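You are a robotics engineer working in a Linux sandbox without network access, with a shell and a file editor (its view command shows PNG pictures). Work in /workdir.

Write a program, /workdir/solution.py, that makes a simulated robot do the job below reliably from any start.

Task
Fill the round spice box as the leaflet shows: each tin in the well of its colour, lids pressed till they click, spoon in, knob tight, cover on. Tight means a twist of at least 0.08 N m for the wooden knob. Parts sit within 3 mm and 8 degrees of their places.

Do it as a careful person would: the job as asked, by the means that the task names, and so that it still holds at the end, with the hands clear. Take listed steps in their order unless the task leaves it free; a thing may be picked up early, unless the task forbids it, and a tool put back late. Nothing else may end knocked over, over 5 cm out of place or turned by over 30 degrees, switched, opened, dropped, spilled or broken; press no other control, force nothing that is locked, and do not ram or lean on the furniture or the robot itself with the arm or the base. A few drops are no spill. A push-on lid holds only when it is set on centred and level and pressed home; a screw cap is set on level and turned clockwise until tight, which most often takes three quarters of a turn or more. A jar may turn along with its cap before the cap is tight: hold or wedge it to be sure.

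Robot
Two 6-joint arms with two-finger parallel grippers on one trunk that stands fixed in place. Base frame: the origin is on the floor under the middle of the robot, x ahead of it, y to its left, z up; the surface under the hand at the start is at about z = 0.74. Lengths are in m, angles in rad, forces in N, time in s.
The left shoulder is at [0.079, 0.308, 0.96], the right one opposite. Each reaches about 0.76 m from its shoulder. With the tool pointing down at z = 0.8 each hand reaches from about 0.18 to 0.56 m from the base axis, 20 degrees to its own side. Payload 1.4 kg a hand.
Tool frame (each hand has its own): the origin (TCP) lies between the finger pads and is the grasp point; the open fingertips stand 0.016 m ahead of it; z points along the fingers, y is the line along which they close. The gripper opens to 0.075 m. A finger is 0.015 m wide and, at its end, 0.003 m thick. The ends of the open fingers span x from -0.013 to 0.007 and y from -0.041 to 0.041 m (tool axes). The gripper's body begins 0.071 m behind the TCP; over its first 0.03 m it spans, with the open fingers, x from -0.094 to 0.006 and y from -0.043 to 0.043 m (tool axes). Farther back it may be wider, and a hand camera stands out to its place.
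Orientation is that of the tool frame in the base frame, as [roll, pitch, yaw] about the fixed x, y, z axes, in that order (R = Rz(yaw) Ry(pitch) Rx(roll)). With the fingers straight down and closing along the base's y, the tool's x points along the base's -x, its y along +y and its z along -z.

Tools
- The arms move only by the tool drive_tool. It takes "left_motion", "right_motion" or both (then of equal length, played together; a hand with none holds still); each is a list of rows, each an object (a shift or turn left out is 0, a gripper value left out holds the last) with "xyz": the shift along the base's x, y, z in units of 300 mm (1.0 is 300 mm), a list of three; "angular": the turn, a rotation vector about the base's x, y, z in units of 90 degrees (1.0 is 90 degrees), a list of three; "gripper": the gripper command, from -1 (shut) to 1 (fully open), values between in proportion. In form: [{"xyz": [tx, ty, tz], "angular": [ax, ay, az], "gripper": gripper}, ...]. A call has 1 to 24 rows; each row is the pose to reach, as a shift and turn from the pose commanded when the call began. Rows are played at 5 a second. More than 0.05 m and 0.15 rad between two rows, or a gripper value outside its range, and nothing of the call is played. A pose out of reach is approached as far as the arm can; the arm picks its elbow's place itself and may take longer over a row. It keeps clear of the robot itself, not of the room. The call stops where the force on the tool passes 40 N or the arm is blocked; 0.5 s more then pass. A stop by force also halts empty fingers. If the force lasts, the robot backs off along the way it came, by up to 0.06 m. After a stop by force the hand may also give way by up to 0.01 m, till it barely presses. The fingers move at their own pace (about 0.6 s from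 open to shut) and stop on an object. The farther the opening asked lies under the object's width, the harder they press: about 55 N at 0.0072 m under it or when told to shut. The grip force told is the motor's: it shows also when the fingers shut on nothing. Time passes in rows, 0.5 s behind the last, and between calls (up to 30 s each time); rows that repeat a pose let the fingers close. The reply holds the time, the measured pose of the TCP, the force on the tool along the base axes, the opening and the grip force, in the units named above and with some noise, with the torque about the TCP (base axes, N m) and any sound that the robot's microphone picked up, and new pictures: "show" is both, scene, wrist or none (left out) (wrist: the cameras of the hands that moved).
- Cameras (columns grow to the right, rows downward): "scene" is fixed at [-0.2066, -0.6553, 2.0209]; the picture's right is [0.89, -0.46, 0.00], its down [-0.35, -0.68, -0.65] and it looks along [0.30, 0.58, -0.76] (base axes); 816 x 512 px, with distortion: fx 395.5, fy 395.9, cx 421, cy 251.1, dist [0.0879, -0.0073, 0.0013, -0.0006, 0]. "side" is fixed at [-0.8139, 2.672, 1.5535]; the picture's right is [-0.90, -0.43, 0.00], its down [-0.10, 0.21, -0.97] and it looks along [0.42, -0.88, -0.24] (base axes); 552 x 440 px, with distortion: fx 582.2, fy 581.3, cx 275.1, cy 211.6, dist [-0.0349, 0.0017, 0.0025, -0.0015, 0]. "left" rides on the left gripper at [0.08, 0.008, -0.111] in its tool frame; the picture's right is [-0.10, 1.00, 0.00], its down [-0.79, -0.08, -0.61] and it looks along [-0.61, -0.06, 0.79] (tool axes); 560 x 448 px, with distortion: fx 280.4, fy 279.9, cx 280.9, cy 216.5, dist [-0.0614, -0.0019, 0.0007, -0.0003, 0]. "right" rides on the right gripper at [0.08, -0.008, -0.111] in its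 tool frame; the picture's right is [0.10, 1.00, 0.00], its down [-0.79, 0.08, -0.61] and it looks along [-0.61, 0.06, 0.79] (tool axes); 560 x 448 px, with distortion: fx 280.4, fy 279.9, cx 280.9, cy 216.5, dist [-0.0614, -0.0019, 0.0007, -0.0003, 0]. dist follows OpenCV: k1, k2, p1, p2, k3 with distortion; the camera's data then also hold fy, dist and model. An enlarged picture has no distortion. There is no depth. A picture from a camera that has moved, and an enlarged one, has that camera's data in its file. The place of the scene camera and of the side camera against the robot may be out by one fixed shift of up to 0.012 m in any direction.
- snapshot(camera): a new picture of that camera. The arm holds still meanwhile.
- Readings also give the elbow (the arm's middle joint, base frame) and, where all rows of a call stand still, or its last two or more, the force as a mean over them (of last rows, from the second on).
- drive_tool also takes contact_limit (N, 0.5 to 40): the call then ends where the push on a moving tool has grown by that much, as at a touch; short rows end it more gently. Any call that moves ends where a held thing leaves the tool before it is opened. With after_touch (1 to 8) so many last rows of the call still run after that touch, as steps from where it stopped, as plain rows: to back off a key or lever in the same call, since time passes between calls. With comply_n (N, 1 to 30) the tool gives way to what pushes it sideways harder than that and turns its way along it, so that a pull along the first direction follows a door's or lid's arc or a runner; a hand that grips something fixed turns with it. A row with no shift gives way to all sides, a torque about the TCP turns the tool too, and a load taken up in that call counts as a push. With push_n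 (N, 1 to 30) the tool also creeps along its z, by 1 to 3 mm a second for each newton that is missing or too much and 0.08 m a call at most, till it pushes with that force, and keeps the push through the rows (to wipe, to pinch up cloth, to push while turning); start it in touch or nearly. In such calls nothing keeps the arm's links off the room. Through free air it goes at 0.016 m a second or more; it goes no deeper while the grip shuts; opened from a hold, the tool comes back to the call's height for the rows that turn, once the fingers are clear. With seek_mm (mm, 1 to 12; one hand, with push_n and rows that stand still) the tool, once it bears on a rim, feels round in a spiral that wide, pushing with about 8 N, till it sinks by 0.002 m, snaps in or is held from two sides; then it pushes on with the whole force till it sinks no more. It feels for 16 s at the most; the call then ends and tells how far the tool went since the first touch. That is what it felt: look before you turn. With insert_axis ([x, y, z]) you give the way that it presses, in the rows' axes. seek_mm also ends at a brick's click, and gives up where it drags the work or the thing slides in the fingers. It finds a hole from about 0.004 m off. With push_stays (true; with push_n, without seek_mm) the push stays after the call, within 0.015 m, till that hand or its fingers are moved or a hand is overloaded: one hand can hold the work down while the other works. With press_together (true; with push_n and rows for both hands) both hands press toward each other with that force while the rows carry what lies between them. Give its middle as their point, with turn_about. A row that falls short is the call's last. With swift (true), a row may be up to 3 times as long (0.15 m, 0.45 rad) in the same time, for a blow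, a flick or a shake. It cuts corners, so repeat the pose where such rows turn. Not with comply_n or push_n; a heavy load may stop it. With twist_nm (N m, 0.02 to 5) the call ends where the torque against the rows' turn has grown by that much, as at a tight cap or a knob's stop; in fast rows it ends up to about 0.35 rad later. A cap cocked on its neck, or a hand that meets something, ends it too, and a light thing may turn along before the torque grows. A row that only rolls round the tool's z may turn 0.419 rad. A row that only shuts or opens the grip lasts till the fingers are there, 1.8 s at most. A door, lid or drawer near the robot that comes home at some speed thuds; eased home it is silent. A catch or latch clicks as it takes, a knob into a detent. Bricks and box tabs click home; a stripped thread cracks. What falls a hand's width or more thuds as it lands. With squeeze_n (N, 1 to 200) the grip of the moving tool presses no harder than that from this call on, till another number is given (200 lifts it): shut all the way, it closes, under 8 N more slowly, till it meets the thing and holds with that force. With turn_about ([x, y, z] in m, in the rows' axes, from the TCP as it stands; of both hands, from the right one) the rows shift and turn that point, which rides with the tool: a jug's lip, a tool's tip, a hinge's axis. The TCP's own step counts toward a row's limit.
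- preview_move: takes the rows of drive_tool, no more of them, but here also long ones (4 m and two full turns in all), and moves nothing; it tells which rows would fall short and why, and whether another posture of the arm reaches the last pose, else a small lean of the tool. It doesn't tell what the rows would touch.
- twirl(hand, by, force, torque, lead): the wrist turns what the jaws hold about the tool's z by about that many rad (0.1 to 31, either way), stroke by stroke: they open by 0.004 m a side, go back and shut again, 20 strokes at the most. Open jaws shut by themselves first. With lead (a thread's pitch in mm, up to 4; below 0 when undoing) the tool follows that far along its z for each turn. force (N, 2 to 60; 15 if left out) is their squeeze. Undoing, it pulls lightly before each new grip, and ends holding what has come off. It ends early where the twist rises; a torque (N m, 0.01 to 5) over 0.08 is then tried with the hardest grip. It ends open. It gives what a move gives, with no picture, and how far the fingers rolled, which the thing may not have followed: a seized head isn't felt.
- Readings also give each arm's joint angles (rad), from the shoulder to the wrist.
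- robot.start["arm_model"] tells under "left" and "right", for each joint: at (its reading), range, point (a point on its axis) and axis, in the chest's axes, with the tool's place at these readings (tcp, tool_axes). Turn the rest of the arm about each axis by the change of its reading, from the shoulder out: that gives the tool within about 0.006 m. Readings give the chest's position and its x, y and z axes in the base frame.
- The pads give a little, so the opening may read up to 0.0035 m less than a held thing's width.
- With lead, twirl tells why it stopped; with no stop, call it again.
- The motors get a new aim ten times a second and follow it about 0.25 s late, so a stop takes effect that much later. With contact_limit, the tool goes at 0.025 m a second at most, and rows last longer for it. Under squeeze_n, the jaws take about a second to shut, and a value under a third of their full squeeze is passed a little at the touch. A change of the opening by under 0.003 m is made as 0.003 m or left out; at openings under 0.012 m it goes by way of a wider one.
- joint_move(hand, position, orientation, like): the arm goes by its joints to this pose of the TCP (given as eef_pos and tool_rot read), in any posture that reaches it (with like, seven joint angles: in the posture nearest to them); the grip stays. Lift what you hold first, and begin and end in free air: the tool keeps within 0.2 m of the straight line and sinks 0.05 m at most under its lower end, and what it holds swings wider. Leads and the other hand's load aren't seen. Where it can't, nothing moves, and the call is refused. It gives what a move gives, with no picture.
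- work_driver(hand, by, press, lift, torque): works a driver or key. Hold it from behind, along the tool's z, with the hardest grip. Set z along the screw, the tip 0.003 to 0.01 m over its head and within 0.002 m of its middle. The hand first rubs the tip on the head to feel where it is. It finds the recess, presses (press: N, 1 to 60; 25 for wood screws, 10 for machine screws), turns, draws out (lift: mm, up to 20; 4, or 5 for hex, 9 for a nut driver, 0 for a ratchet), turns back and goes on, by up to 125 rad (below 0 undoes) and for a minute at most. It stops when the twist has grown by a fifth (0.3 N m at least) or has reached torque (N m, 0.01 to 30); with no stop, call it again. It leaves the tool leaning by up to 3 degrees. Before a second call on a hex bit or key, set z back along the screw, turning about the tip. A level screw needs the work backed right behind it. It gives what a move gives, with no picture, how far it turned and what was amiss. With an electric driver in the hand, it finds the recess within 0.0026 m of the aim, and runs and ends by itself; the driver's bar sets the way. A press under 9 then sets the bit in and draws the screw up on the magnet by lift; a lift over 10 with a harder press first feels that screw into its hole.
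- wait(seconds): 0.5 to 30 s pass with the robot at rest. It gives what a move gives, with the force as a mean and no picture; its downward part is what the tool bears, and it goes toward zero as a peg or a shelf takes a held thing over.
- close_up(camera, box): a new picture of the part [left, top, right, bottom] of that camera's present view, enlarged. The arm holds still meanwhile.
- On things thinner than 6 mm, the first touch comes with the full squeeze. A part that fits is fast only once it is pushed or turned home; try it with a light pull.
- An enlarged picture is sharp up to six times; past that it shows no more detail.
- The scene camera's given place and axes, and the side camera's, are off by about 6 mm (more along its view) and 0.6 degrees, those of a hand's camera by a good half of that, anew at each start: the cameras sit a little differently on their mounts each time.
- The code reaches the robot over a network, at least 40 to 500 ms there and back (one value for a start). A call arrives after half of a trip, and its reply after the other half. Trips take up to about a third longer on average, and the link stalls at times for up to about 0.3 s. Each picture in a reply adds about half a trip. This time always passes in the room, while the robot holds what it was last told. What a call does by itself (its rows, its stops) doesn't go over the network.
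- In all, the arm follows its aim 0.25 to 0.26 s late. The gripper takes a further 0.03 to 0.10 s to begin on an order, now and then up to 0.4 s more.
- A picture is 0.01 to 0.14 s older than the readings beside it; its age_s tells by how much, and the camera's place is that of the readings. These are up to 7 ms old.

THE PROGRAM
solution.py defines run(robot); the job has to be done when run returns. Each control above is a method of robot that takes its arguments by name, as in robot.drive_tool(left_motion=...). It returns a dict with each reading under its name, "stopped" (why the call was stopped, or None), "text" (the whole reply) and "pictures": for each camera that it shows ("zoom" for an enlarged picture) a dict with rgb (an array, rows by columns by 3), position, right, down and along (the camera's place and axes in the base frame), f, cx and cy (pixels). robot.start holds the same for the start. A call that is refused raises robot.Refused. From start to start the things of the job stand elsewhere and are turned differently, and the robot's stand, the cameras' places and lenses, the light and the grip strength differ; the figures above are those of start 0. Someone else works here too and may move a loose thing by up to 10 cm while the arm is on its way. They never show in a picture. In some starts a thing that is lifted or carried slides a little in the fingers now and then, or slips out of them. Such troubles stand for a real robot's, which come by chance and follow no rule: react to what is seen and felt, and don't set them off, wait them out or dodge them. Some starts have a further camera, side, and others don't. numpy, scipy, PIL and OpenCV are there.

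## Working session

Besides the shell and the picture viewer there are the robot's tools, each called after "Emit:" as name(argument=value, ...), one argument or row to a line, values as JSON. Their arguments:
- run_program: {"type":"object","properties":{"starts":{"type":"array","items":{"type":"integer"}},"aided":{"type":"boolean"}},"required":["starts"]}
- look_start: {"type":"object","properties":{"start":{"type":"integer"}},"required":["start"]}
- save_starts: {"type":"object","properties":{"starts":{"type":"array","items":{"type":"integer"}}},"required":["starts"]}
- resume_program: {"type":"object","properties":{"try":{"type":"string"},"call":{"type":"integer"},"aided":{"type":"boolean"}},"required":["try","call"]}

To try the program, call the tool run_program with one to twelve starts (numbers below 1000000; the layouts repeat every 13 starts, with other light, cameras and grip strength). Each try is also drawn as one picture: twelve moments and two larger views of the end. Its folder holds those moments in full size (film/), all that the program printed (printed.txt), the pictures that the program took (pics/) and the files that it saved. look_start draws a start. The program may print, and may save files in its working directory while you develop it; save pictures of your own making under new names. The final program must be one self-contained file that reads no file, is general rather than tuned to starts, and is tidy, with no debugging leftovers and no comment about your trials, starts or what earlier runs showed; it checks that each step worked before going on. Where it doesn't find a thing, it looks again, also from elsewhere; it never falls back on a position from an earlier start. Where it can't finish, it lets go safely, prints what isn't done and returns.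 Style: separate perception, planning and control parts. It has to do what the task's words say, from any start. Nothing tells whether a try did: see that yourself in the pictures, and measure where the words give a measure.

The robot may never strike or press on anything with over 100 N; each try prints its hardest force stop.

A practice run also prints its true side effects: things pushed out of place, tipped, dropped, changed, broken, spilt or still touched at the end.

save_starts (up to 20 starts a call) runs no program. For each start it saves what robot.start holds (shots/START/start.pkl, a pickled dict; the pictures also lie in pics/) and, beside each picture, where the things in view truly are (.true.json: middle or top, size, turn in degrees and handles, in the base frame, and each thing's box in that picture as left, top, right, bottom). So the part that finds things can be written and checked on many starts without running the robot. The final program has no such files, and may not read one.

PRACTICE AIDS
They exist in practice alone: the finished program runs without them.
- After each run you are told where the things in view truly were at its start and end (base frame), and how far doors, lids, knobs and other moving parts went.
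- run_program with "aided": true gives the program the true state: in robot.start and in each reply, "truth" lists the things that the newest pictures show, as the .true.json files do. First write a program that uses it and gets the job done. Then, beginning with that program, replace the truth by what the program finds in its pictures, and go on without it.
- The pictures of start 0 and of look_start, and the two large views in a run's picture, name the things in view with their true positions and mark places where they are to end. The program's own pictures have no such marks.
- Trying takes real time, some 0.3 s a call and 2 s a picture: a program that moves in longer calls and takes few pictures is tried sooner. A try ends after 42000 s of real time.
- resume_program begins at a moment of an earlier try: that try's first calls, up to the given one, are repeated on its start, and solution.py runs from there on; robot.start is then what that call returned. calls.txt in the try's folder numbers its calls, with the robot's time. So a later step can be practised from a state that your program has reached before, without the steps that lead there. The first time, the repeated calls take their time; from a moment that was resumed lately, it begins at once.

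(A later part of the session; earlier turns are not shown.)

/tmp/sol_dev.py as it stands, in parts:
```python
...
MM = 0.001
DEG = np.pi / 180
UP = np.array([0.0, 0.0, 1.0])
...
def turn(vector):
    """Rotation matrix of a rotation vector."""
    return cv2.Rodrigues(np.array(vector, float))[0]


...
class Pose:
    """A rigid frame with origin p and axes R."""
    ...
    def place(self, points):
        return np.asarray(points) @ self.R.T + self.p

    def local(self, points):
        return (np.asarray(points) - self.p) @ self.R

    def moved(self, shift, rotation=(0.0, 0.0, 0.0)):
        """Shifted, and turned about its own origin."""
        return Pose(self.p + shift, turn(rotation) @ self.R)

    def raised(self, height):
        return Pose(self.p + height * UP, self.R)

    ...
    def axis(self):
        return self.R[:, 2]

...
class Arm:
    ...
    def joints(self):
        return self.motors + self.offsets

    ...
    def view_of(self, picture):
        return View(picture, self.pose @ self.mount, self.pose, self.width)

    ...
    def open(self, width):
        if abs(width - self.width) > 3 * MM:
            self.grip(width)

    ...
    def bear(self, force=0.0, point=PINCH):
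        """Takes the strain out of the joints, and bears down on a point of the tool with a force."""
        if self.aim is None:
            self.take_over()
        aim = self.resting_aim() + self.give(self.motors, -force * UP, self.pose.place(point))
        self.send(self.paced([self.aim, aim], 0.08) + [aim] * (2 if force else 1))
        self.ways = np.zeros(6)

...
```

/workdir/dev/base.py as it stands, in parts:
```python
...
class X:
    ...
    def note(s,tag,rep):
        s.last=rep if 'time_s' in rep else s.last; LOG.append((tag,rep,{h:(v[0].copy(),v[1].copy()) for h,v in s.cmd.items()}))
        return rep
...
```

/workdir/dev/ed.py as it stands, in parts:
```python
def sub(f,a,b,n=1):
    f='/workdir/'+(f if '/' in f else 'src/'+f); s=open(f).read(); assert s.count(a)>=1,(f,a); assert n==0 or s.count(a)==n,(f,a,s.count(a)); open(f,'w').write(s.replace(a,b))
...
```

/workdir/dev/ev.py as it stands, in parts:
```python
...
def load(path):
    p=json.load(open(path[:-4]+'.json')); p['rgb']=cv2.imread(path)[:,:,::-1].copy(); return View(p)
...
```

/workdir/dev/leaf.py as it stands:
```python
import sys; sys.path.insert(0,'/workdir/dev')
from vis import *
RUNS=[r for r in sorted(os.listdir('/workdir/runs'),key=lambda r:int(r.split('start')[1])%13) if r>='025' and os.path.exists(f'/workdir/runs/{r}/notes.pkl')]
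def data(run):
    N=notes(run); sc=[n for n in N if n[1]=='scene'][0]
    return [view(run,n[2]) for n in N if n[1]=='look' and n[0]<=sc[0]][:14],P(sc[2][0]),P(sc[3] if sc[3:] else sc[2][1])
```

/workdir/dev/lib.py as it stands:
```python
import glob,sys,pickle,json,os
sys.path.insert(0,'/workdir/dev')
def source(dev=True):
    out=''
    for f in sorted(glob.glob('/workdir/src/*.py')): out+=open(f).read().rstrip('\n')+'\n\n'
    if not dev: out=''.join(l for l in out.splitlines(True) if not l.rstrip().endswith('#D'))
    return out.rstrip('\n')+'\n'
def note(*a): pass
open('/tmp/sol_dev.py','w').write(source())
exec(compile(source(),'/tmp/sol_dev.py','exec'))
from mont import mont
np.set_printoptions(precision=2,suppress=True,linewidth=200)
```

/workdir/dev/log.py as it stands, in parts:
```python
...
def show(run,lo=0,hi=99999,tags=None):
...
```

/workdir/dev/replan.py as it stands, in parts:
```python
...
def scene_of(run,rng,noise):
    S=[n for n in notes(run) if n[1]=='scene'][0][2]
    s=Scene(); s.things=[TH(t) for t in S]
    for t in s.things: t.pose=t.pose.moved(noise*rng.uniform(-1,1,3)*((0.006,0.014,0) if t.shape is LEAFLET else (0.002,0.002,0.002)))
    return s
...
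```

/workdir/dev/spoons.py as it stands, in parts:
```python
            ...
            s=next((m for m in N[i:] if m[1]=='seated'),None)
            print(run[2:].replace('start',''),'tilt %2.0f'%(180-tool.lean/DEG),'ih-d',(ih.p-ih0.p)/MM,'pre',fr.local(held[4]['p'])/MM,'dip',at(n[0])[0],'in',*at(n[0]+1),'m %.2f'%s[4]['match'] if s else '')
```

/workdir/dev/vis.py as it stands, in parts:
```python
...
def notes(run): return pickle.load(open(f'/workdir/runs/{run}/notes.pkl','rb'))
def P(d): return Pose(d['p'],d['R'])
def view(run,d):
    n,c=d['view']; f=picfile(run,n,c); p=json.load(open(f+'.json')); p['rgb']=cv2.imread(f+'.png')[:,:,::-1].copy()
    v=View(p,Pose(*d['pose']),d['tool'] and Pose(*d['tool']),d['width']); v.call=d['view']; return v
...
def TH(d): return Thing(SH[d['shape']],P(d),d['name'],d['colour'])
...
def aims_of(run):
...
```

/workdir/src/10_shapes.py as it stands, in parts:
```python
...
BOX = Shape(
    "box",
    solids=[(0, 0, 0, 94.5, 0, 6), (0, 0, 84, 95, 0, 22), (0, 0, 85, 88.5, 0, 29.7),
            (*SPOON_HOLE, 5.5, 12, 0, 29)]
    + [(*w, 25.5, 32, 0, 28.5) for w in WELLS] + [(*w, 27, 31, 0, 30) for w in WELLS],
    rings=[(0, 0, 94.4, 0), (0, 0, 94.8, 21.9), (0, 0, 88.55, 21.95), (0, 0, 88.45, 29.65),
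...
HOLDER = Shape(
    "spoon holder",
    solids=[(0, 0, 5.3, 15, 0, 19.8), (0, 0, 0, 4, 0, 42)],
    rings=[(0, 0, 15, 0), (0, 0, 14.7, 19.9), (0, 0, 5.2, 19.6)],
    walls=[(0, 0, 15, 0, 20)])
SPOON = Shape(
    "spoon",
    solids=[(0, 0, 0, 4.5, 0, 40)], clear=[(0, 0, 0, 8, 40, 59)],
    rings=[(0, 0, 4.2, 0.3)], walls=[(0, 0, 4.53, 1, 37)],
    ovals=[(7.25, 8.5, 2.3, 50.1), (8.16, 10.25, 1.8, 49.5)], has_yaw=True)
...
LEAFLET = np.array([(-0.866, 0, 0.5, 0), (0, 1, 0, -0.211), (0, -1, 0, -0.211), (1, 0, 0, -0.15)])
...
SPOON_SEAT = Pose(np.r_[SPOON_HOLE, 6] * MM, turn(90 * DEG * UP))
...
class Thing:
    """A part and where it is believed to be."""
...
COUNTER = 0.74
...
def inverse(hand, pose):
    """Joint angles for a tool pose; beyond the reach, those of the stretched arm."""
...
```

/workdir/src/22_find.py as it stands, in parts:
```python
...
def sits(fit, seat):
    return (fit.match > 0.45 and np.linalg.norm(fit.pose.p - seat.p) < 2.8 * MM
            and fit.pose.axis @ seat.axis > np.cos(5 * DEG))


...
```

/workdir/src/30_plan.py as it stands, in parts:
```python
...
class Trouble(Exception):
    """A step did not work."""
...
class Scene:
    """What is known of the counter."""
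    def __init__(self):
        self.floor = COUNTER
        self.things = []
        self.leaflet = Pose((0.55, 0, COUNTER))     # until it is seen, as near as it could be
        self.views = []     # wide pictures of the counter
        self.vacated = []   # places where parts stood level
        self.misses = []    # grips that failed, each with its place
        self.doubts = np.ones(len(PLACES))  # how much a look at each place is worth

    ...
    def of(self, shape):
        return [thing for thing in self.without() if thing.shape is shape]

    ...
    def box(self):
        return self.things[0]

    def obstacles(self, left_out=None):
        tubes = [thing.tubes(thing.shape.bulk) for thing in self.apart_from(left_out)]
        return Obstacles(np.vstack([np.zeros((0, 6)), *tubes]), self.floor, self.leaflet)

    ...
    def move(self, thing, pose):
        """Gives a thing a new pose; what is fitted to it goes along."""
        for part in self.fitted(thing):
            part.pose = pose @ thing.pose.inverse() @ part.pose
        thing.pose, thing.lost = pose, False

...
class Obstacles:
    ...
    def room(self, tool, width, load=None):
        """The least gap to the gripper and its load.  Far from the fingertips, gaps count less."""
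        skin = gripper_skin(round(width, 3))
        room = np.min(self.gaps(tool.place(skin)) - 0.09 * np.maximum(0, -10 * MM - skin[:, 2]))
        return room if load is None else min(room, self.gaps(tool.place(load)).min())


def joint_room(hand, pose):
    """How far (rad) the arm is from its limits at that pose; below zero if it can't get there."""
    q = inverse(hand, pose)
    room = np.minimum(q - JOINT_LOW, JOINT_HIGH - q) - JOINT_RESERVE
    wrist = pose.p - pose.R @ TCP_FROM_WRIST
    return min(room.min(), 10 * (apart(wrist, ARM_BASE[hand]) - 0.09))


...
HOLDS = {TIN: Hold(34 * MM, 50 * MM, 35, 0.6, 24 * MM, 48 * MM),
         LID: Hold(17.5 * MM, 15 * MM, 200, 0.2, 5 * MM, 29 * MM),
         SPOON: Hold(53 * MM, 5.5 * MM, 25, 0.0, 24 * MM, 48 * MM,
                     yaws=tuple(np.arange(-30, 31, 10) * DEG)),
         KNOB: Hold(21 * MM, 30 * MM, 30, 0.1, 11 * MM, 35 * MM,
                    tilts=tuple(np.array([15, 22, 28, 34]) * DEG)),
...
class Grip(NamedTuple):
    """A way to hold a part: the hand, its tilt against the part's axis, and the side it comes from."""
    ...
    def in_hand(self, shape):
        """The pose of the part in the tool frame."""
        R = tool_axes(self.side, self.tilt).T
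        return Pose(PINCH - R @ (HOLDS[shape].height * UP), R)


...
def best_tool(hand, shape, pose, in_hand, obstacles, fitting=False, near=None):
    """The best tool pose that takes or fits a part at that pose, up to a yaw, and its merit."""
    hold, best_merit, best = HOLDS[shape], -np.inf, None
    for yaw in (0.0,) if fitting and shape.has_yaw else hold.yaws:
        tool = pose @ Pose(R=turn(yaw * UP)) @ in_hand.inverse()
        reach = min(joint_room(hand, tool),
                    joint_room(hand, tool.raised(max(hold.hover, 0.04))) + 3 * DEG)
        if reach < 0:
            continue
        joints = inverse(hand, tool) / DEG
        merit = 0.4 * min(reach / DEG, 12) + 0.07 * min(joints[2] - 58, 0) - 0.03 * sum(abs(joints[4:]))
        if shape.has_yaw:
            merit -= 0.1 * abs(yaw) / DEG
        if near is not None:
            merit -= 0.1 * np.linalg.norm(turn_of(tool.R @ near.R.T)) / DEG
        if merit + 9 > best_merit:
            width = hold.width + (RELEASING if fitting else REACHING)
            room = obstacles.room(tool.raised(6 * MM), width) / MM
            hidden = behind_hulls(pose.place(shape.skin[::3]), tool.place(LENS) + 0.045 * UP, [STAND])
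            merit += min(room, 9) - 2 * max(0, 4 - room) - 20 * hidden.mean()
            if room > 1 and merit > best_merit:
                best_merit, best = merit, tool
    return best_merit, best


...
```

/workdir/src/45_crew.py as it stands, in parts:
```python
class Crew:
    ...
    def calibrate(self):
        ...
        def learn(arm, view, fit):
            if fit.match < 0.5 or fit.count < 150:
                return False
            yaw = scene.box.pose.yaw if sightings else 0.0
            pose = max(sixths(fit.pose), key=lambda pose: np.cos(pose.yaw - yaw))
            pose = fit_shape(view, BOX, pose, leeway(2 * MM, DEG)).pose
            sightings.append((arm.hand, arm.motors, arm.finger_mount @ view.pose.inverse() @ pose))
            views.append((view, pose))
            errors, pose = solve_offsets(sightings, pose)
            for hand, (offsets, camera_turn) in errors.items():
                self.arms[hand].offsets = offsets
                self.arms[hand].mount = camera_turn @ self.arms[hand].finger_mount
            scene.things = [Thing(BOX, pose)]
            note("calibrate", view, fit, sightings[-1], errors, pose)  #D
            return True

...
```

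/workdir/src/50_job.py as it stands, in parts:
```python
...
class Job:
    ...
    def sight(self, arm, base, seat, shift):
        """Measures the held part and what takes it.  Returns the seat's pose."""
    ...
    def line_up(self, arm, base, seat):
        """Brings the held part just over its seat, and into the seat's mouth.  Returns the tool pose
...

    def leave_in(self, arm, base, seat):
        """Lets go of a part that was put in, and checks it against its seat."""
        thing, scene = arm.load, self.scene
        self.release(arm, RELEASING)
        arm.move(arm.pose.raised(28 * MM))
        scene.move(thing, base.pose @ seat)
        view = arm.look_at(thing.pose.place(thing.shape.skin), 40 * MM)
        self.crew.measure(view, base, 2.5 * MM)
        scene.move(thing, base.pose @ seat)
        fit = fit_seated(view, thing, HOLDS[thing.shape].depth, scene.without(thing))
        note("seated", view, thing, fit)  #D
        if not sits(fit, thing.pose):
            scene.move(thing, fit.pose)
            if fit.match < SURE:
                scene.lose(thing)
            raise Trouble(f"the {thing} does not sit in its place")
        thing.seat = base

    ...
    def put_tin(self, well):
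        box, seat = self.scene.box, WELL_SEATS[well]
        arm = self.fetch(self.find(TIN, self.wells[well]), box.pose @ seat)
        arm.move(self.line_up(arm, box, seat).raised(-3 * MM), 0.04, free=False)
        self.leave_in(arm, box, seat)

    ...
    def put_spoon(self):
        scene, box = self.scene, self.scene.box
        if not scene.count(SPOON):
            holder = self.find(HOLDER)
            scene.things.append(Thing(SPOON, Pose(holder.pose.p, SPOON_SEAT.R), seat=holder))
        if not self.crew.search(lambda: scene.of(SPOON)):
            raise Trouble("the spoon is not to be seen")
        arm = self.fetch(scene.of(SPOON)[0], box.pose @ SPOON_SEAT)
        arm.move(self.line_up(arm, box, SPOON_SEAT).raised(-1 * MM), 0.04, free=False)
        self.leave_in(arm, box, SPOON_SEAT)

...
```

```bash
cd /workdir && python - <<'E'
import sys; sys.path.insert(0,'/workdir/dev')
from leaf import *
D={}; M={}
for run in RUNS:
    N=[n for n in notes(run) if n[1] in('held','dipped','follow','seated')]
    for i,n in enumerate(N):
        if n[1]=='held': sh=n[3]['shape']
        if n[1]=='dipped' and sh in('tin','cover','spoon'): D.setdefault(sh,[]).append(round(N[i+1][6][2],1))
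        if n[1]=='seated': M.setdefault(sh,[]).append(round(n[4]['match'],2))
for k,v in D.items(): print(k,len(v),np.sort(v)[-12:],np.median(v))
for k,v in M.items(): print(k,len(v),np.sort(v)[:12],np.median(v))
E
python dev/log.py 028_start110 0 9999 stopped,trouble; python - <<'E'
import sys; sys.path.insert(0,'/workdir/dev')
from vis import *
import log
run='028_start110'
n=[n for n in notes(run) if n[1]=='stopped'][0]; print([l for l in n[4].split('\n') if 'reach' in l]); c=n[0]
log.show(run,c-4,c+3)
print(aims_of(run)[c][2]/DEG)
E
```

```text
tin 147 [4.3 4.4 4.5 4.7 4.8 4.8 5.1 5.2 5.5 5.9 6.4 9. ] 2.4
spoon 17 [ 0.2  0.9  0.9  0.9  1.2  1.9  1.9  2.4  2.5 18.9 19.3 20.8] 0.9
cover 16 [2.8 2.9 2.9 3.  3.  3.1 3.2 3.4 3.8 4.1 4.2 4.5] 3.0
tin 147 [0.63 0.66 0.68 0.69 0.73 0.74 0.75 0.76 0.76 0.77 0.77 0.77] 0.86
lid 135 [0.58 0.61 0.61 0.63 0.63 0.63 0.65 0.67 0.67 0.67 0.68 0.68] 0.8
spoon 17 [0.46 0.61 0.61 0.63 0.64 0.66 0.68 0.71 0.72 0.74 0.74 0.74] 0.72
cover 16 [0.73 0.77 0.78 0.78 0.79 0.79 0.8  0.8  0.82 0.82 0.82 0.82] 0.81
173 stopped right None
173 trouble the right arm stopped: out of reach
["right hand out of reach, approached as far as the arm can: row 24 (row 24: the arm would meet the robot's body; short by 0.004 m and 0.0 rad)"]
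169 base box m 0.88 n 925 d [1.3 0.2 0.4] lean [-0.4 -0.3]
169 base box m 0.88 n 921 d [0. 0. 0.] lean [-0.4 -0.3]
169 seated cumin m 0.92 n 156 d [-0.4 -0.7 -0.3] lean [-0.2 -0.1]
169 checkpoint 
169 plan chili [242.8 165.7 741.7] right 15 None
173 stopped right None
173 trouble the right arm stopped: out of reach
176 plan chili [242.8 165.7 741.7] right 8 None
[[-41.1  -0.8 105.4  74.8   2.   -0.6]
 [-35.1   1.7 104.3  72.3   1.8  -1.7]
 [-29.    4.3 103.3  70.    1.8  -2.7]
 [-22.9   6.9 102.1  67.8   1.7  -3.7]
 [-16.8   9.5 100.7  65.7   1.6  -4.7]
 [-10.7  12.1  99.2  63.7   1.5  -5.7]
 [ -4.7  14.8  97.6  61.9   1.3  -6.8]
 [  1.3  17.5  95.9  60.1   1.1  -7.9]
 [  7.3  20.2  93.9  58.5   0.9  -9. ]
 [ 13.3  23.   91.9  57.    0.7 -10.1]
 [ 19.1  25.8  89.6  55.7   0.3 -11.2]
 [ 24.8  28.5  87.3  54.6   0.  -12.2]
 [ 30.3  31.1  84.9  53.6  -0.4 -13.2]
 [ 35.6  33.8  82.4  52.8  -0.7 -14.2]
 [ 40.8  36.4  79.8  52.2  -1.1 -15.2]
 [ 45.9  39.   77.1  51.7  -1.5 -16.2]
 [ 50.8  41.7  74.2  51.6  -1.9 -17.1]
 [ 55.7  44.3  71.2  51.6  -2.3 -18. ]
 [ 60.4  47.   68.   51.6  -2.7 -18.9]
 [ 64.9  49.6  64.6  53.4  -3.2 -19.8]
 [ 69.5  52.5  61.   53.6  -3.5 -20.6]
 [ 71.3  53.5  59.4  53.6  -3.5 -20.8]
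 [ 71.3  53.5  59.4  53.6  -3.5 -20.8]
 [ 71.3  54.7  63.8  48.4  -3.5 -20.8]]
```

```bash
cd /workdir && python - <<'E'
import sys; sys.path.insert(0,'/workdir/dev')
from ed import *
sub('30_plan.py',"        self.leaflet = Pose((0.55, 0, COUNTER))     # until it is seen, as near as it could be\n","        self.leaflet = Pose((1, 0, COUNTER))    # out of reach until more is known\n")
sub('45_crew.py',"scene.things = [Thing(BOX, pose)]","scene.things, scene.leaflet = [Thing(BOX, pose)], Pose(pose.p + (0.14, 0, 0))")
sub('45_crew.py',"views.append((view, pose))","views.append((arm.view_of(view.picture), pose))")
sub('22_find.py',"fit.match > 0.45 and np.linalg","fit.match > 0.53 and np.linalg")
sub('30_plan.py','''        merit = 0.4 * min(reach / DEG, 12) + 0.07 * min(joints[2] - 58, 0) - 0.03 * sum(abs(joints[4:]))
''','''        merit = (0.4 * min(reach / DEG, 12) - 0.15 * max(abs(joints[0]) - 55, 0)
                 - 0.07 * max(58 - joints[2], 0) - 0.03 * sum(abs(joints[4:])))
''')
sub('50_job.py','''    def leave_in(self, arm, base, seat):''','''    def lower_in(self, arm, base, seat):
        """Lowers the held part to the bottom of its seat.  If it meets the rim instead, that shows how far
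        from the camera it truly is, and it is lined up anew."""
        depth = HOLDS[arm.load.shape].depth
        for _ in range(4):
            home = self.line_up(arm, base, seat)
            arm.move(home.raised(-3 * MM), 0.04, free=False)
            if arm.pose.p[2] < home.p[2] + depth / 2:
                return
            arm.bear(1.5, arm.in_hand.p)
            pose = self.sight(arm, base, seat, 1.5 * MM)
            gap = np.clip(pose.local(arm.pose.place(arm.in_hand.p))[2] - depth + 0.5 * MM, -6 * MM, 6 * MM)
            ray = arm.in_hand.p - arm.mount.p
            note("rim", gap / MM, pose.local(arm.pose.place(arm.in_hand.p)) / MM)  #D
            arm.in_hand = arm.in_hand.moved(-gap * ray / (arm.pose.R @ ray)[2])
            arm.move(arm.pose.raised(depth))
        raise Trouble(f"the {arm.load} does not go in")

    def leave_in(self, arm, base, seat):''')
sub('50_job.py',"        arm.move(self.line_up(arm, box, seat).raised(-3 * MM), 0.04, free=False)\n","        self.lower_in(arm, box, seat)\n")
sub('50_job.py',"        arm.move(self.line_up(arm, box, SPOON_SEAT).raised(-1 * MM), 0.04, free=False)\n","        self.lower_in(arm, box, SPOON_SEAT)\n")
sub('dev/replan.py','''    S=[n for n in notes(run) if n[1]=='scene'][0][2]
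    s=Scene(); s.things=[TH(t) for t in S]
    for t in s.things: t.pose=t.pose.moved(noise*rng.uniform(-1,1,3)*((0.006,0.014,0) if t.shape is LEAFLET else (0.002,0.002,0.002)))''','''    S=[n for n in notes(run) if n[1]=='scene'][0]
    s=Scene(); s.things=[TH(t) for t in S[2] if t['shape']!='leaflet']; s.leaflet=P(S[3]) if S[3:] else Pose(*pickle.load(open('/workdir/dev/leaflets.pkl','rb'))[run])
    for t in s.things: t.pose=t.pose.moved(noise*rng.uniform(-1,1,3)*0.003,noise*rng.uniform(-1,1,3)*DEG)''')
sub('dev/spoons.py',"'ih-d',(ih.p-ih0.p)/MM,","")
E
python - <<'E'
import sys; sys.path.insert(0,'/workdir/dev')
from replan import *
s=scene_of('028_start106',np.random.default_rng(0),0); h=s.of(HOLDER)[0]; print(h.pose.p)
print([(n[0],round(P(n[4]).yaw/DEG)) for n in notes('028_start106') if n[1]=='inspect' and n[3]['shape']=='spoon'])
ob=s.obstacles()
for tilt in (-20,-10,0,8,15,22,34):
    g=Grip('right',tilt*DEG); o=[]
    for yaw in range(-60,41,10):
        tool=Pose(h.pose.p,SPOON_SEAT.R)@Pose(R=turn(yaw*DEG*UP))@g.in_hand(SPOON).inverse()
        o.append('%d:%d/%d'%(yaw,min(joint_room('right',tool),joint_room('right',tool.raised(0.048))+3*DEG)/DEG,ob.room(tool.raised(6*MM),21*MM)/MM))
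    tool=s.box.pose@SPOON_SEAT@g.in_hand(SPOON).inverse()
    print(tilt,*o,'seat',round(joint_room('right',tool)/DEG))
E
```

```text
[ 0.55 -0.48  0.74]
[(442, 93), (446, 93), (456, 2)]
-20 -60:-17/8 -50:-17/8 -40:-17/8 -30:-17/8 -20:-17/8 -10:9/8 0:12/8 10:1/8 20:-9/8 30:-21/8 40:-33/8 seat -17
-10 -60:-17/9 -50:-17/9 -40:-17/9 -30:-17/9 -20:-14/9 -10:6/9 0:9/9 10:0/9 20:-11/9 30:-22/9 40:-33/9 seat -17
0 -60:-17/11 -50:-17/11 -40:-17/11 -30:-17/11 -20:-14/11 -10:1/11 0:6/11 10:-3/11 20:-14/11 30:-24/11 40:-35/11 seat 14
8 -60:-14/10 -50:-14/10 -40:-14/10 -30:-14/10 -20:-14/10 -10:-14/10 0:-7/10 10:-6/10 20:-16/10 30:-26/10 40:-37/10 seat 28
15 -60:9/9 -50:5/9 -40:0/9 -30:-8/9 -20:-14/9 -10:-14/9 0:-14/9 10:-17/9 20:-19/9 30:-29/9 40:-39/9 seat 38
22 -60:24/9 -50:19/9 -40:12/9 -30:1/9 -20:-14/9 -10:-17/9 0:-17/9 10:-17/9 20:-22/9 30:-31/9 40:-41/9 seat 49
34 -60:42/9 -50:34/9 -40:22/9 -30:7/9 -20:-14/9 -10:-17/9 0:-19/9 10:-24/9 20:-28/9 30:-37/9 40:-45/9 seat 58
```

```bash
cd /workdir && python - <<'E'
import sys; sys.path.insert(0,'/workdir/dev')
from leaf import *
np.set_printoptions(precision=1)
for run in RUNS:
    for n in notes(run):
        if n[1]=='inspect' and n[3]['shape']=='spoon holder': h=P(n[4])
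        if n[1]=='gripped' and n[5]['shape']=='spoon':
            ih=P(n[4]).inverse()@P(n[5]); k=int(run.split('start')[1])%13
            t=[t for t in json.load(open(f'/workdir/shots/{k}/pics/000_scene.true.json'))['things'] if 'spoon' in t['name']][0]
            print(run[9:],'w %.1f off %.0f'%(n[3]/MM,np.arccos(abs(ih.R[1,1]))/DEG),'holder',h.axis[:2]/DEG,'spoon',P(n[5]).axis[:2]/DEG,'yaw %.0f'%(P(n[5]).yaw/DEG),'true',t['yaw']+180,t['tilt'])
E
```

```text
13 w 3.5 off 1 holder [-0.2  0.6] spoon [ 1.9 -0.6] yaw 92 true 90.0 0
105 w 3.5 off 10 holder [-0.1  0.6] spoon [ 1.2 -0.7] yaw 91 true 90.0 0
14 w 3.4 off 9 holder [-0.   0.1] spoon [ 1.9 -0.9] yaw 91 true 90.0 0
106 w 3.5 off 0 holder [-0.   0.4] spoon [ 2.7 -1.9] yaw 93 true 90.0 0
106 w 3.5 off 0 holder [-0.   0.4] spoon [-0.4 -0.8] yaw 2 true 90.0 0
107 w 3.5 off 20 holder [0.4 0.5] spoon [1.8 0.2] yaw 89 true 91.0 0
16 w 3.6 off 20 holder [-0.3  1. ] spoon [ 1.7 -0.9] yaw 92 true 91.0 0
109 w 3.5 off 1 holder [-0.1  0.5] spoon [ 1.5 -0.3] yaw 93 true 94.0 0
18 w 3.4 off 10 holder [ 0.5 -1.8] spoon [ 1.1 -2.8] yaw 94 true 94.0 0
110 w 3.5 off 20 holder [0.2 0.3] spoon [ 1.1 -0.7] yaw 89 true 93.0 0
19 w 3.6 off 20 holder [0.1 0.6] spoon [ 1.9 -1. ] yaw 92 true 93.0 0
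20 w 3.6 off 10 holder [0.2 0.5] spoon [ 1.8 -0.8] yaw 94 true 91.0 0
113 w 3.4 off 0 holder [ 0.1 -1.8] spoon [ 1.5 -2.8] yaw 91 true 90.0 0
114 w 3.3 off 20 holder [1.  0.7] spoon [ 2.4 -1.1] yaw 88 true 88.0 0
36 w 3.5 off 19 holder [0.1 1.2] spoon [ 1.9 -0.3] yaw 88 true 88.0 0
115 w 3.7 off 10 holder [0.3 0.2] spoon [ 1.9 -0.7] yaw 90 true 86.0 0
24 w 3.6 off 0 holder [-1.3 -0.5] spoon [ 2.  -1.9] yaw 86 true 86.0 0
25 w 3.6 off 10 holder [0.9 0.3] spoon [ 1.9 -0.1] yaw 91 true 90.0 0
```

```bash
cd /workdir && ls && wc -l src/*.py && cat src/00_head.py src/10_shapes.py
```

```text
dev
pics
runs
shots
solution.py
src
start0
v
   103 src/00_head.py
   256 src/10_shapes.py
   301 src/20_fit.py
   244 src/22_find.py
   425 src/30_plan.py
   247 src/40_arm.py
   181 src/45_crew.py
   396 src/50_job.py
  2153 total
"""Fill the round spice box: tins, lids, spoon, knob, cover.

The file has four parts.  Geometry holds the known shapes of the parts and of the robot.
Perception finds those shapes in the hand cameras' pictures.  Planning chooses hands, grasps
and paths.  Control moves the soft arms, and does and checks each step of the job.
"""
import math
from collections import Counter
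from contextlib import suppress
from dataclasses import dataclass
from functools import cache, cached_property, partial
from itertools import islice, product
from typing import NamedTuple

import cv2
import numpy as np
from scipy.optimize import least_squares, linear_sum_assignment
from scipy.spatial import ConvexHull
from scipy.spatial.transform import Rotation

MM = 0.001
DEG = np.pi / 180
UP = np.array([0.0, 0.0, 1.0])


# ======================================================================================
# Geometry
# ======================================================================================

def turn(vector):
    """Rotation matrix of a rotation vector."""
    return cv2.Rodrigues(np.array(vector, float))[0]


def turn_of(matrix):
    """Rotation vector of a rotation matrix."""
    return Rotation.from_matrix(matrix).as_rotvec()


def turn_between(a, b):
    """Shortest rotation vector that takes the unit vector a to b."""
    axis = np.cross(a, b)
    return axis / max(np.linalg.norm(axis), 1e-12) * np.arctan2(np.linalg.norm(axis), a @ b)


def wrap(angle):
    return (angle + np.pi) % (2 * np.pi) - np.pi


def heading(vector):
    return np.arctan2(vector[1], vector[0])


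def level(angle):
    """Horizontal unit vector of that heading."""
    return np.array([np.cos(angle), np.sin(angle), 0.0])


def apart(a, b):
    """Horizontal distance."""
    return np.hypot(a[0] - b[0], a[1] - b[1])


class Pose:
    """A rigid frame with origin p and axes R."""

    def __init__(self, p=(0.0, 0.0, 0.0), R=np.eye(3)):
        self.p, self.R = np.array(p, float), np.array(R, float)

    def __matmul__(self, other):
        return Pose(self.p + self.R @ other.p, self.R @ other.R)

    def inverse(self):
        return Pose(-self.p @ self.R, self.R.T)

    def place(self, points):
        return np.asarray(points) @ self.R.T + self.p

    def local(self, points):
        return (np.asarray(points) - self.p) @ self.R

    def moved(self, shift, rotation=(0.0, 0.0, 0.0)):
        """Shifted, and turned about its own origin."""
        return Pose(self.p + shift, turn(rotation) @ self.R)

    def raised(self, height):
        return Pose(self.p + height * UP, self.R)

    def toward(self, other, share):
        return self.moved(share * (other.p - self.p), share * turn_of(other.R @ self.R.T))

    @property
    def axis(self):
        return self.R[:, 2]

    @property
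    def lean(self):
        return np.arccos(np.clip(self.R[2, 2], -1, 1))

    @property
    def yaw(self):
        return heading(self.R[:, 0])


def table(rows, columns):
    """Rows of lengths in mm as an array in m."""
    return np.array(rows, float).reshape(-1, columns) * MM


class Shape:
    """A kind of part, in a frame at the middle of its foot with z up.  Lengths are given in mm.

    solids, clear: opaque and clear tubes (x, y, inner radius, outer radius, bottom, top)
    rings: level circles that show as edges (x, y, radius, z)
    walls: upright cylinders whose sides show as edges (x, y, radius, bottom, top)
    ovals: upright ellipses that face along y (half width, half height, y, z)
    leans: how far its axis is from upright when it rests, in degrees
    """

    def __init__(self, name, solids, rings, walls=(), clear=(), ovals=(), has_yaw=False, leans=(0,)):
        self.name, self.has_yaw, self.leans = name, has_yaw, np.array(leans) * DEG
        self.solids = table(solids, 6)
        self.bulk = np.vstack([self.solids, table(clear, 6)])
        self.rings, self.walls, self.ovals = table(rings, 4), table(walls, 5), table(ovals, 4)
        self.radius = np.max(np.hypot(*self.bulk[:, :2].T) + self.bulk[:, 3])
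        self.height = self.bulk[:, 5].max()

    def edges(self, eye, spacing):
        """Points on the edges as seen from eye, and the edges' directions there."""
        points, along = [], []
        loops = [((x, y, z), r * np.eye(3)[:2]) for x, y, r, z in self.rings]
        loops += [((0, y, z), np.array([(a, 0, 0), (0, 0, b)])) for a, b, y, z in self.ovals]
        for centre, axes in loops:
            count = max(12, int(2 * np.pi * axes.max() / spacing))
            angle = 2 * np.pi * np.arange(count) / count
            points.append(centre + np.c_[np.cos(angle), np.sin(angle)] @ axes)
            along.append(np.c_[-np.sin(angle), np.cos(angle)] @ axes / axes.max())
        for x, y, radius, bottom, top in self.walls:
            to_eye = eye - (x, y, 0)
            spread = np.arccos(min(1.0, radius / max(np.hypot(*to_eye[:2]), 1e-6)))
            count = max(2, int((top - bottom) / spacing))
            heights = bottom + (top - bottom) * (np.arange(count) + 0.5) / count
            for side in (-1, 1) if spread > 0.3 else ():
                foot = (x, y, 0) + radius * level(heading(to_eye) + side * spread)
                points.append(foot + heights[:, None] * UP)
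                along.append(np.tile(UP, (count, 1)))
        return np.vstack(points), np.vstack(along)

    @cached_property
    def skin(self):
        """Points on the outside, for checks of clearance."""
        points = []
        for x, y, _, radius, bottom, top in self.bulk:
            angle = np.linspace(0, 2 * np.pi, int(8 + radius / (1.5 * MM)), endpoint=False)
            points += [np.c_[x + radius * np.cos(angle), y + radius * np.sin(angle), z + 0 * angle]
                       for z in (bottom, top)]
        return np.vstack(points)

    def lowest(self, pose):
        return pose.place(self.skin)[:, 2].min()

    def resting(self, place, lean=0.0, yaw=0.0):
        """Its pose on a place, with its middle above it, when it leans so far toward the yaw."""
        R = turn(yaw * UP) @ turn((0, lean, 0))
        return Pose(place - np.r_[self.height / 2 * R[:2, 2], self.lowest(Pose(R=R))], R)

    def restings(self, place, lean):
        yaws = range(0, 360, 30) if 0 < lean < np.pi else (0,)
        return [self.resting(place, lean, yaw * DEG) for yaw in yaws]

    def settled(self, pose):
        """The pose that it falls into when it is let go of."""
        place = np.r_[pose.place(self.height / 2 * UP)[:2], self.lowest(pose)]
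        return self.resting(place, self.leans[np.abs(self.leans - pose.lean).argmin()], heading(pose.axis))


TOPPLED = 25 * DEG
WELLS = [(0.0, 0.0)] + [tuple(58 * level(a * DEG)[:2]) for a in range(30, 360, 60)]
SPOON_HOLE = (-75.5, 0.0)

BOX = Shape(
    "box",
    solids=[(0, 0, 0, 94.5, 0, 6), (0, 0, 84, 95, 0, 22), (0, 0, 85, 88.5, 0, 29.7),
            (*SPOON_HOLE, 5.5, 12, 0, 29)]
    + [(*w, 25.5, 32, 0, 28.5) for w in WELLS] + [(*w, 27, 31, 0, 30) for w in WELLS],
    rings=[(0, 0, 94.4, 0), (0, 0, 94.8, 21.9), (0, 0, 88.55, 21.95), (0, 0, 88.45, 29.65),
           (*SPOON_HOLE, 5, 28.5), (*SPOON_HOLE, 6.6, 30)]
    + [(*w, r, z) for w in WELLS for r, z in ((25.45, 28.45), (27, 30), (23, 6.3))],
    walls=[(0, 0, 95, 0, 22)], has_yaw=True)
TIN = Shape(
    "tin",
    solids=[(0, 0, 23.2, 25, 0, 41.8), (0, 0, 0, 24, 0, 28)],
    rings=[(0, 0, 24.6, 41.8), (0, 0, 23.2, 41.85), (0, 0, 24.95, 0.7)],
    walls=[(0, 0, 25, 1, 41)])
LID = Shape(
    "lid",
    solids=[(0, 0, 0, 7.5, 8, 20.5), (0, 0, 0, 6, 8, 22)], clear=[(0, 0, 0, 25.5, 0, 8)],
    rings=[(0, 0, 25.5, 8), (0, 0, 25.5, 5), (0, 0, 20.5, 0), (0, 0, 7.5, 8.05),
           (0, 0, 7.47, 20.45), (0, 0, 6, 22)],
    walls=[(0, 0, 7.45, 8, 20.5)])
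KNOB = Shape(
    "knob",
    solids=[(0, 0, 0, 11.6, 0, 16), (0, 0, 0, 15, 15.8, 26), (0, 0, 0, 11, 26, 30)],
    rings=[(0, 0, 3.3, 0.3), (0, 0, 11.5, 0.2), (0, 0, 11.6, 11.8), (0, 0, 15, 15.9), (0, 0, 15, 25.9),
           (0, 0, 11, 30)],
    walls=[(0, 0, 11.6, 0, 12), (0, 0, 15, 16, 26)], leans=(0, 78, 180))
COVER = Shape(
    "cover",
    solids=[(0, 0, 91.2, 95, 0, 49.5), (0, 0, 0, 9, 49.5, 50.7), (0, 0, 0, 2.7, 49.5, 61.7)],
    clear=[(0, 0, 0, 91, 46, 49.5)],
    rings=[(0, 0, 95, 0.3), (0, 0, 94.8, 49.4), (0, 0, 91.2, 49.7), (0, 0, 89.8, 0.6),
           (0, 0, 8.95, 50.7), (0, 0, 3, 51.1), (0, 0, 1.9, 61.7)],
    walls=[(0, 0, 95, 0, 49), (0, 0, 2.95, 51, 61)])
HOLDER = Shape(
    "spoon holder",
    solids=[(0, 0, 5.3, 15, 0, 19.8), (0, 0, 0, 4, 0, 42)],
    rings=[(0, 0, 15, 0), (0, 0, 14.7, 19.9), (0, 0, 5.2, 19.6)],
    walls=[(0, 0, 15, 0, 20)])
SPOON = Shape(
    "spoon",
    solids=[(0, 0, 0, 4.5, 0, 40)], clear=[(0, 0, 0, 8, 40, 59)],
    rings=[(0, 0, 4.2, 0.3)], walls=[(0, 0, 4.53, 1, 37)],
    ovals=[(7.25, 8.5, 2.3, 50.1), (8.16, 10.25, 1.8, 49.5)], has_yaw=True)
PARTS = {COVER: 1, TIN: 7, HOLDER: 1, KNOB: 1, LID: 7}    # what is to be found, large things first

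# The leaflet is a sheet that leans back on a stand: its corners, and the planes that bound it all.
SHEET = table([(0, -211, 0), (0, 211, 0), (150, 211, 260), (150, -211, 260)], 3)
LEAFLET = np.array([(-0.866, 0, 0.5, 0), (0, 1, 0, -0.211), (0, -1, 0, -0.211), (1, 0, 0, -0.15)])

# Where parts belong, each in the frame of what takes it.
WELL_SEATS = [Pose(np.r_[well, 6] * MM) for well in WELLS]
LID_SEAT = Pose(37 * MM * UP)
SPOON_SEAT = Pose(np.r_[SPOON_HOLE, 6] * MM, turn(90 * DEG * UP))
KNOB_SEAT = Pose(51 * MM * UP)
COVER_SEAT = Pose(22 * MM * UP)


@dataclass(eq=False)
class Thing:
    """A part and where it is believed to be."""
    shape: Shape
    pose: Pose
    name: str = ""
    colour: np.ndarray = None
    seat: "Thing" = None        # what it has been fitted to
    lost: bool = False          # it is no longer where it was believed to be
    tries: int = 0              # how often it has been chosen for a step

    def __str__(self):
        return self.name or self.shape.name

    @property
    def middle(self):
        return self.pose.place(self.shape.height / 2 * UP)

    def tubes(self, rows):
        """The given tubes of its shape where they stand, or one round it all if it has toppled."""
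        if self.pose.lean > TOPPLED:
            (x, y, z), size = self.middle, max(self.shape.radius, self.shape.height / 2)
            return np.array([[x, y, 0, size, z - size, z + size]])
        bottom = self.pose.place(rows[:, [0, 1, 4]])
        top = self.pose.place(rows[:, [0, 1, 5]])
        return np.c_[(bottom[:, :2] + top[:, :2]) / 2, rows[:, 2:4], bottom[:, 2], top[:, 2]]


# The gripper, in the tool frame.  A finger is given by cuts across it: z, x of its far edge, and
# its thickness; its edge on the camera's side is straight.
FINGER_FRONT = 6.5 * MM
FINGER_CUTS = table([(16, -6, 2.7), (-12, -30, 7.4), (-30, -46, 15), (-42, -62, 21), (-53, -94, 27),
                     (-71, -94, 30)], 3)
FINGER_OUTLINE = table([(6.5, 14.9, -30), (6.5, 7.4, -12.2), (6, 2.7, 15.6), (6, 0, 15.6),
                        (-5.6, -0.15, 15.3), (-27, 0.3, -9.6)], 3)
PALM = table([(-94, 6, -43, 43, -95, -71), (-72, -14, -30, 30, -200, -95)], 6)
CAMERA_ARM = table([(-14, 70, -14, 14, -119, -107), (66, 92, -20, 20, -126, -99)], 6)
LENS = np.array([0.081, 0.0, -0.111])
PINCH = np.array([1.5, 0.0, 10.0]) * MM     # the point between the pads that holds a part
OPEN = 75 * MM
DOWN = np.diag([-1.0, 1.0, -1.0])


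def finger_corners(width, side, cuts):
    return np.array([(x, side * (width / 2 + y), z) for z, far, thick in cuts
                     for x in (FINGER_FRONT, far) for y in (0, thick)])


@cache
def gripper_hulls(width):
    """The gripper as convex pieces, each as the planes that bound it."""
    pieces = [finger_corners(width, side, cuts) for side in (-1, 1)
              for cuts in (FINGER_CUTS[:2], FINGER_CUTS[1:4], FINGER_CUTS[3:])]
    pieces += [list(product(*block.reshape(3, 2))) for block in PALM]
    return [np.unique(ConvexHull(piece).equations.round(6), axis=0) for piece in pieces]


@cache
def gripper_skin(width):
    """Points on the gripper's outside: those of the fingertips, and those of the rest."""
    points = []
    for z in np.r_[16:-10:-4, -14:-72:-8] * MM:
        far, thick = (np.interp(-z, -FINGER_CUTS[:, 0], FINGER_CUTS[:, k]) for k in (1, 2))
        for x in np.linspace(far, FINGER_FRONT, 5 if z > -10 * MM else 8):
            points += [(x, side * (width / 2 + y), z) for side in (-1, 1) for y in (0, thick)]
    for block in np.vstack([PALM, CAMERA_ARM]):
        points += product(*(np.linspace(a, b, 2 + int((b - a) / (25 * MM)))
                            for a, b in block.reshape(3, 2)))
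    return np.array(points)


# The arms.  Joints: heading, shoulder, elbow, wrist pitch, wrist yaw, roll.
ARM_BASE = {"left": np.array([0.06, 0.3, 0.96]), "right": np.array([0.06, -0.3, 0.96])}
SHOULDER, UPPER_ARM, FOREARM, WRIST, ELBOW_CRANK = 0.02, 0.264, 0.2523, 0.0741, 0.2402
TCP_FROM_WRIST = np.array([0.044, 0.0, 0.166])
JOINT_LOW = np.array([-2.5, -1.536, ELBOW_CRANK, -1.536, -1.536, -2.059])
JOINT_HIGH = np.array([2.5, 2.059, 3.054, 1.536, 1.536, 2.059])
JOINT_RESERVE = np.array([5, 5, 17, 5, 5, 6]) * DEG
STAND = np.array([(1, 0, 0, -0.166), (0, 1, 0, -0.45), (0, -1, 0, -0.45), (0, 0, 1, -0.86)])  # its planes
POST = 0.063    # the berth that an arm's base needs
COUNTER = 0.74


def arm_chain(hand, q):
    """A point on each joint's axis, the axes, and the pose of the tool."""
    out, side = level(q[0]), level(q[0] + np.pi / 2)
    points = [ARM_BASE[hand], ARM_BASE[hand] + SHOULDER * out]
    pitch = q[1] + q[2] + q[3]
    for length, angle in ((UPPER_ARM, q[1]), (FOREARM, q[1] + q[2] - ELBOW_CRANK), (WRIST, pitch)):
        points.append(points[-1] + length * (np.sin(angle) * out + np.cos(angle) * UP))
    wrist = turn(pitch * side) @ turn(q[0] * UP)
    R = wrist @ turn((q[4], 0, 0)) @ turn(q[5] * UP)
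    return (np.array(points + points[-1:]), np.array([UP, side, side, side, wrist[:, 0], R[:, 2]]),
            Pose(points[-1] + R @ TCP_FROM_WRIST, R))


def forward(hand, q):
    return arm_chain(hand, q)[2]


def jacobian(hand, q, point):
    """Shift of a point that rides with the tool, and its turn, for each joint."""
    points, axes, _ = arm_chain(hand, q)
    return np.vstack([np.cross(axes, point - points).T, axes.T])


def inverse(hand, pose):
    """Joint angles for a tool pose; beyond the reach, those of the stretched arm."""
    x, y, z = pose.p - pose.R @ TCP_FROM_WRIST - ARM_BASE[hand]
    course = math.atan2(y, x)
    out = math.cos(course) * pose.R[0] + math.sin(course) * pose.R[1]
    side = math.cos(course) * pose.R[1] - math.sin(course) * pose.R[0]
    pitch = math.atan2(out[2], pose.R[2, 2]) % (2 * np.pi)
    r = math.hypot(x, y) - SHOULDER - WRIST * math.sin(pitch)
    z -= WRIST * math.cos(pitch)
    cosine = (r * r + z * z - UPPER_ARM ** 2 - FOREARM ** 2) / (2 * UPPER_ARM * FOREARM)
    bend = math.acos(max(-1.0, min(1.0, cosine)))
    shoulder = math.atan2(r, z) - math.atan2(FOREARM * math.sin(bend),
                                             UPPER_ARM + FOREARM * math.cos(bend))
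    elbow = bend + ELBOW_CRANK
    return np.array([course, shoulder, elbow, pitch - shoulder - elbow,
                     -math.asin(max(-1.0, min(1.0, side[2]))), math.atan2(side[0], side[1])])
```

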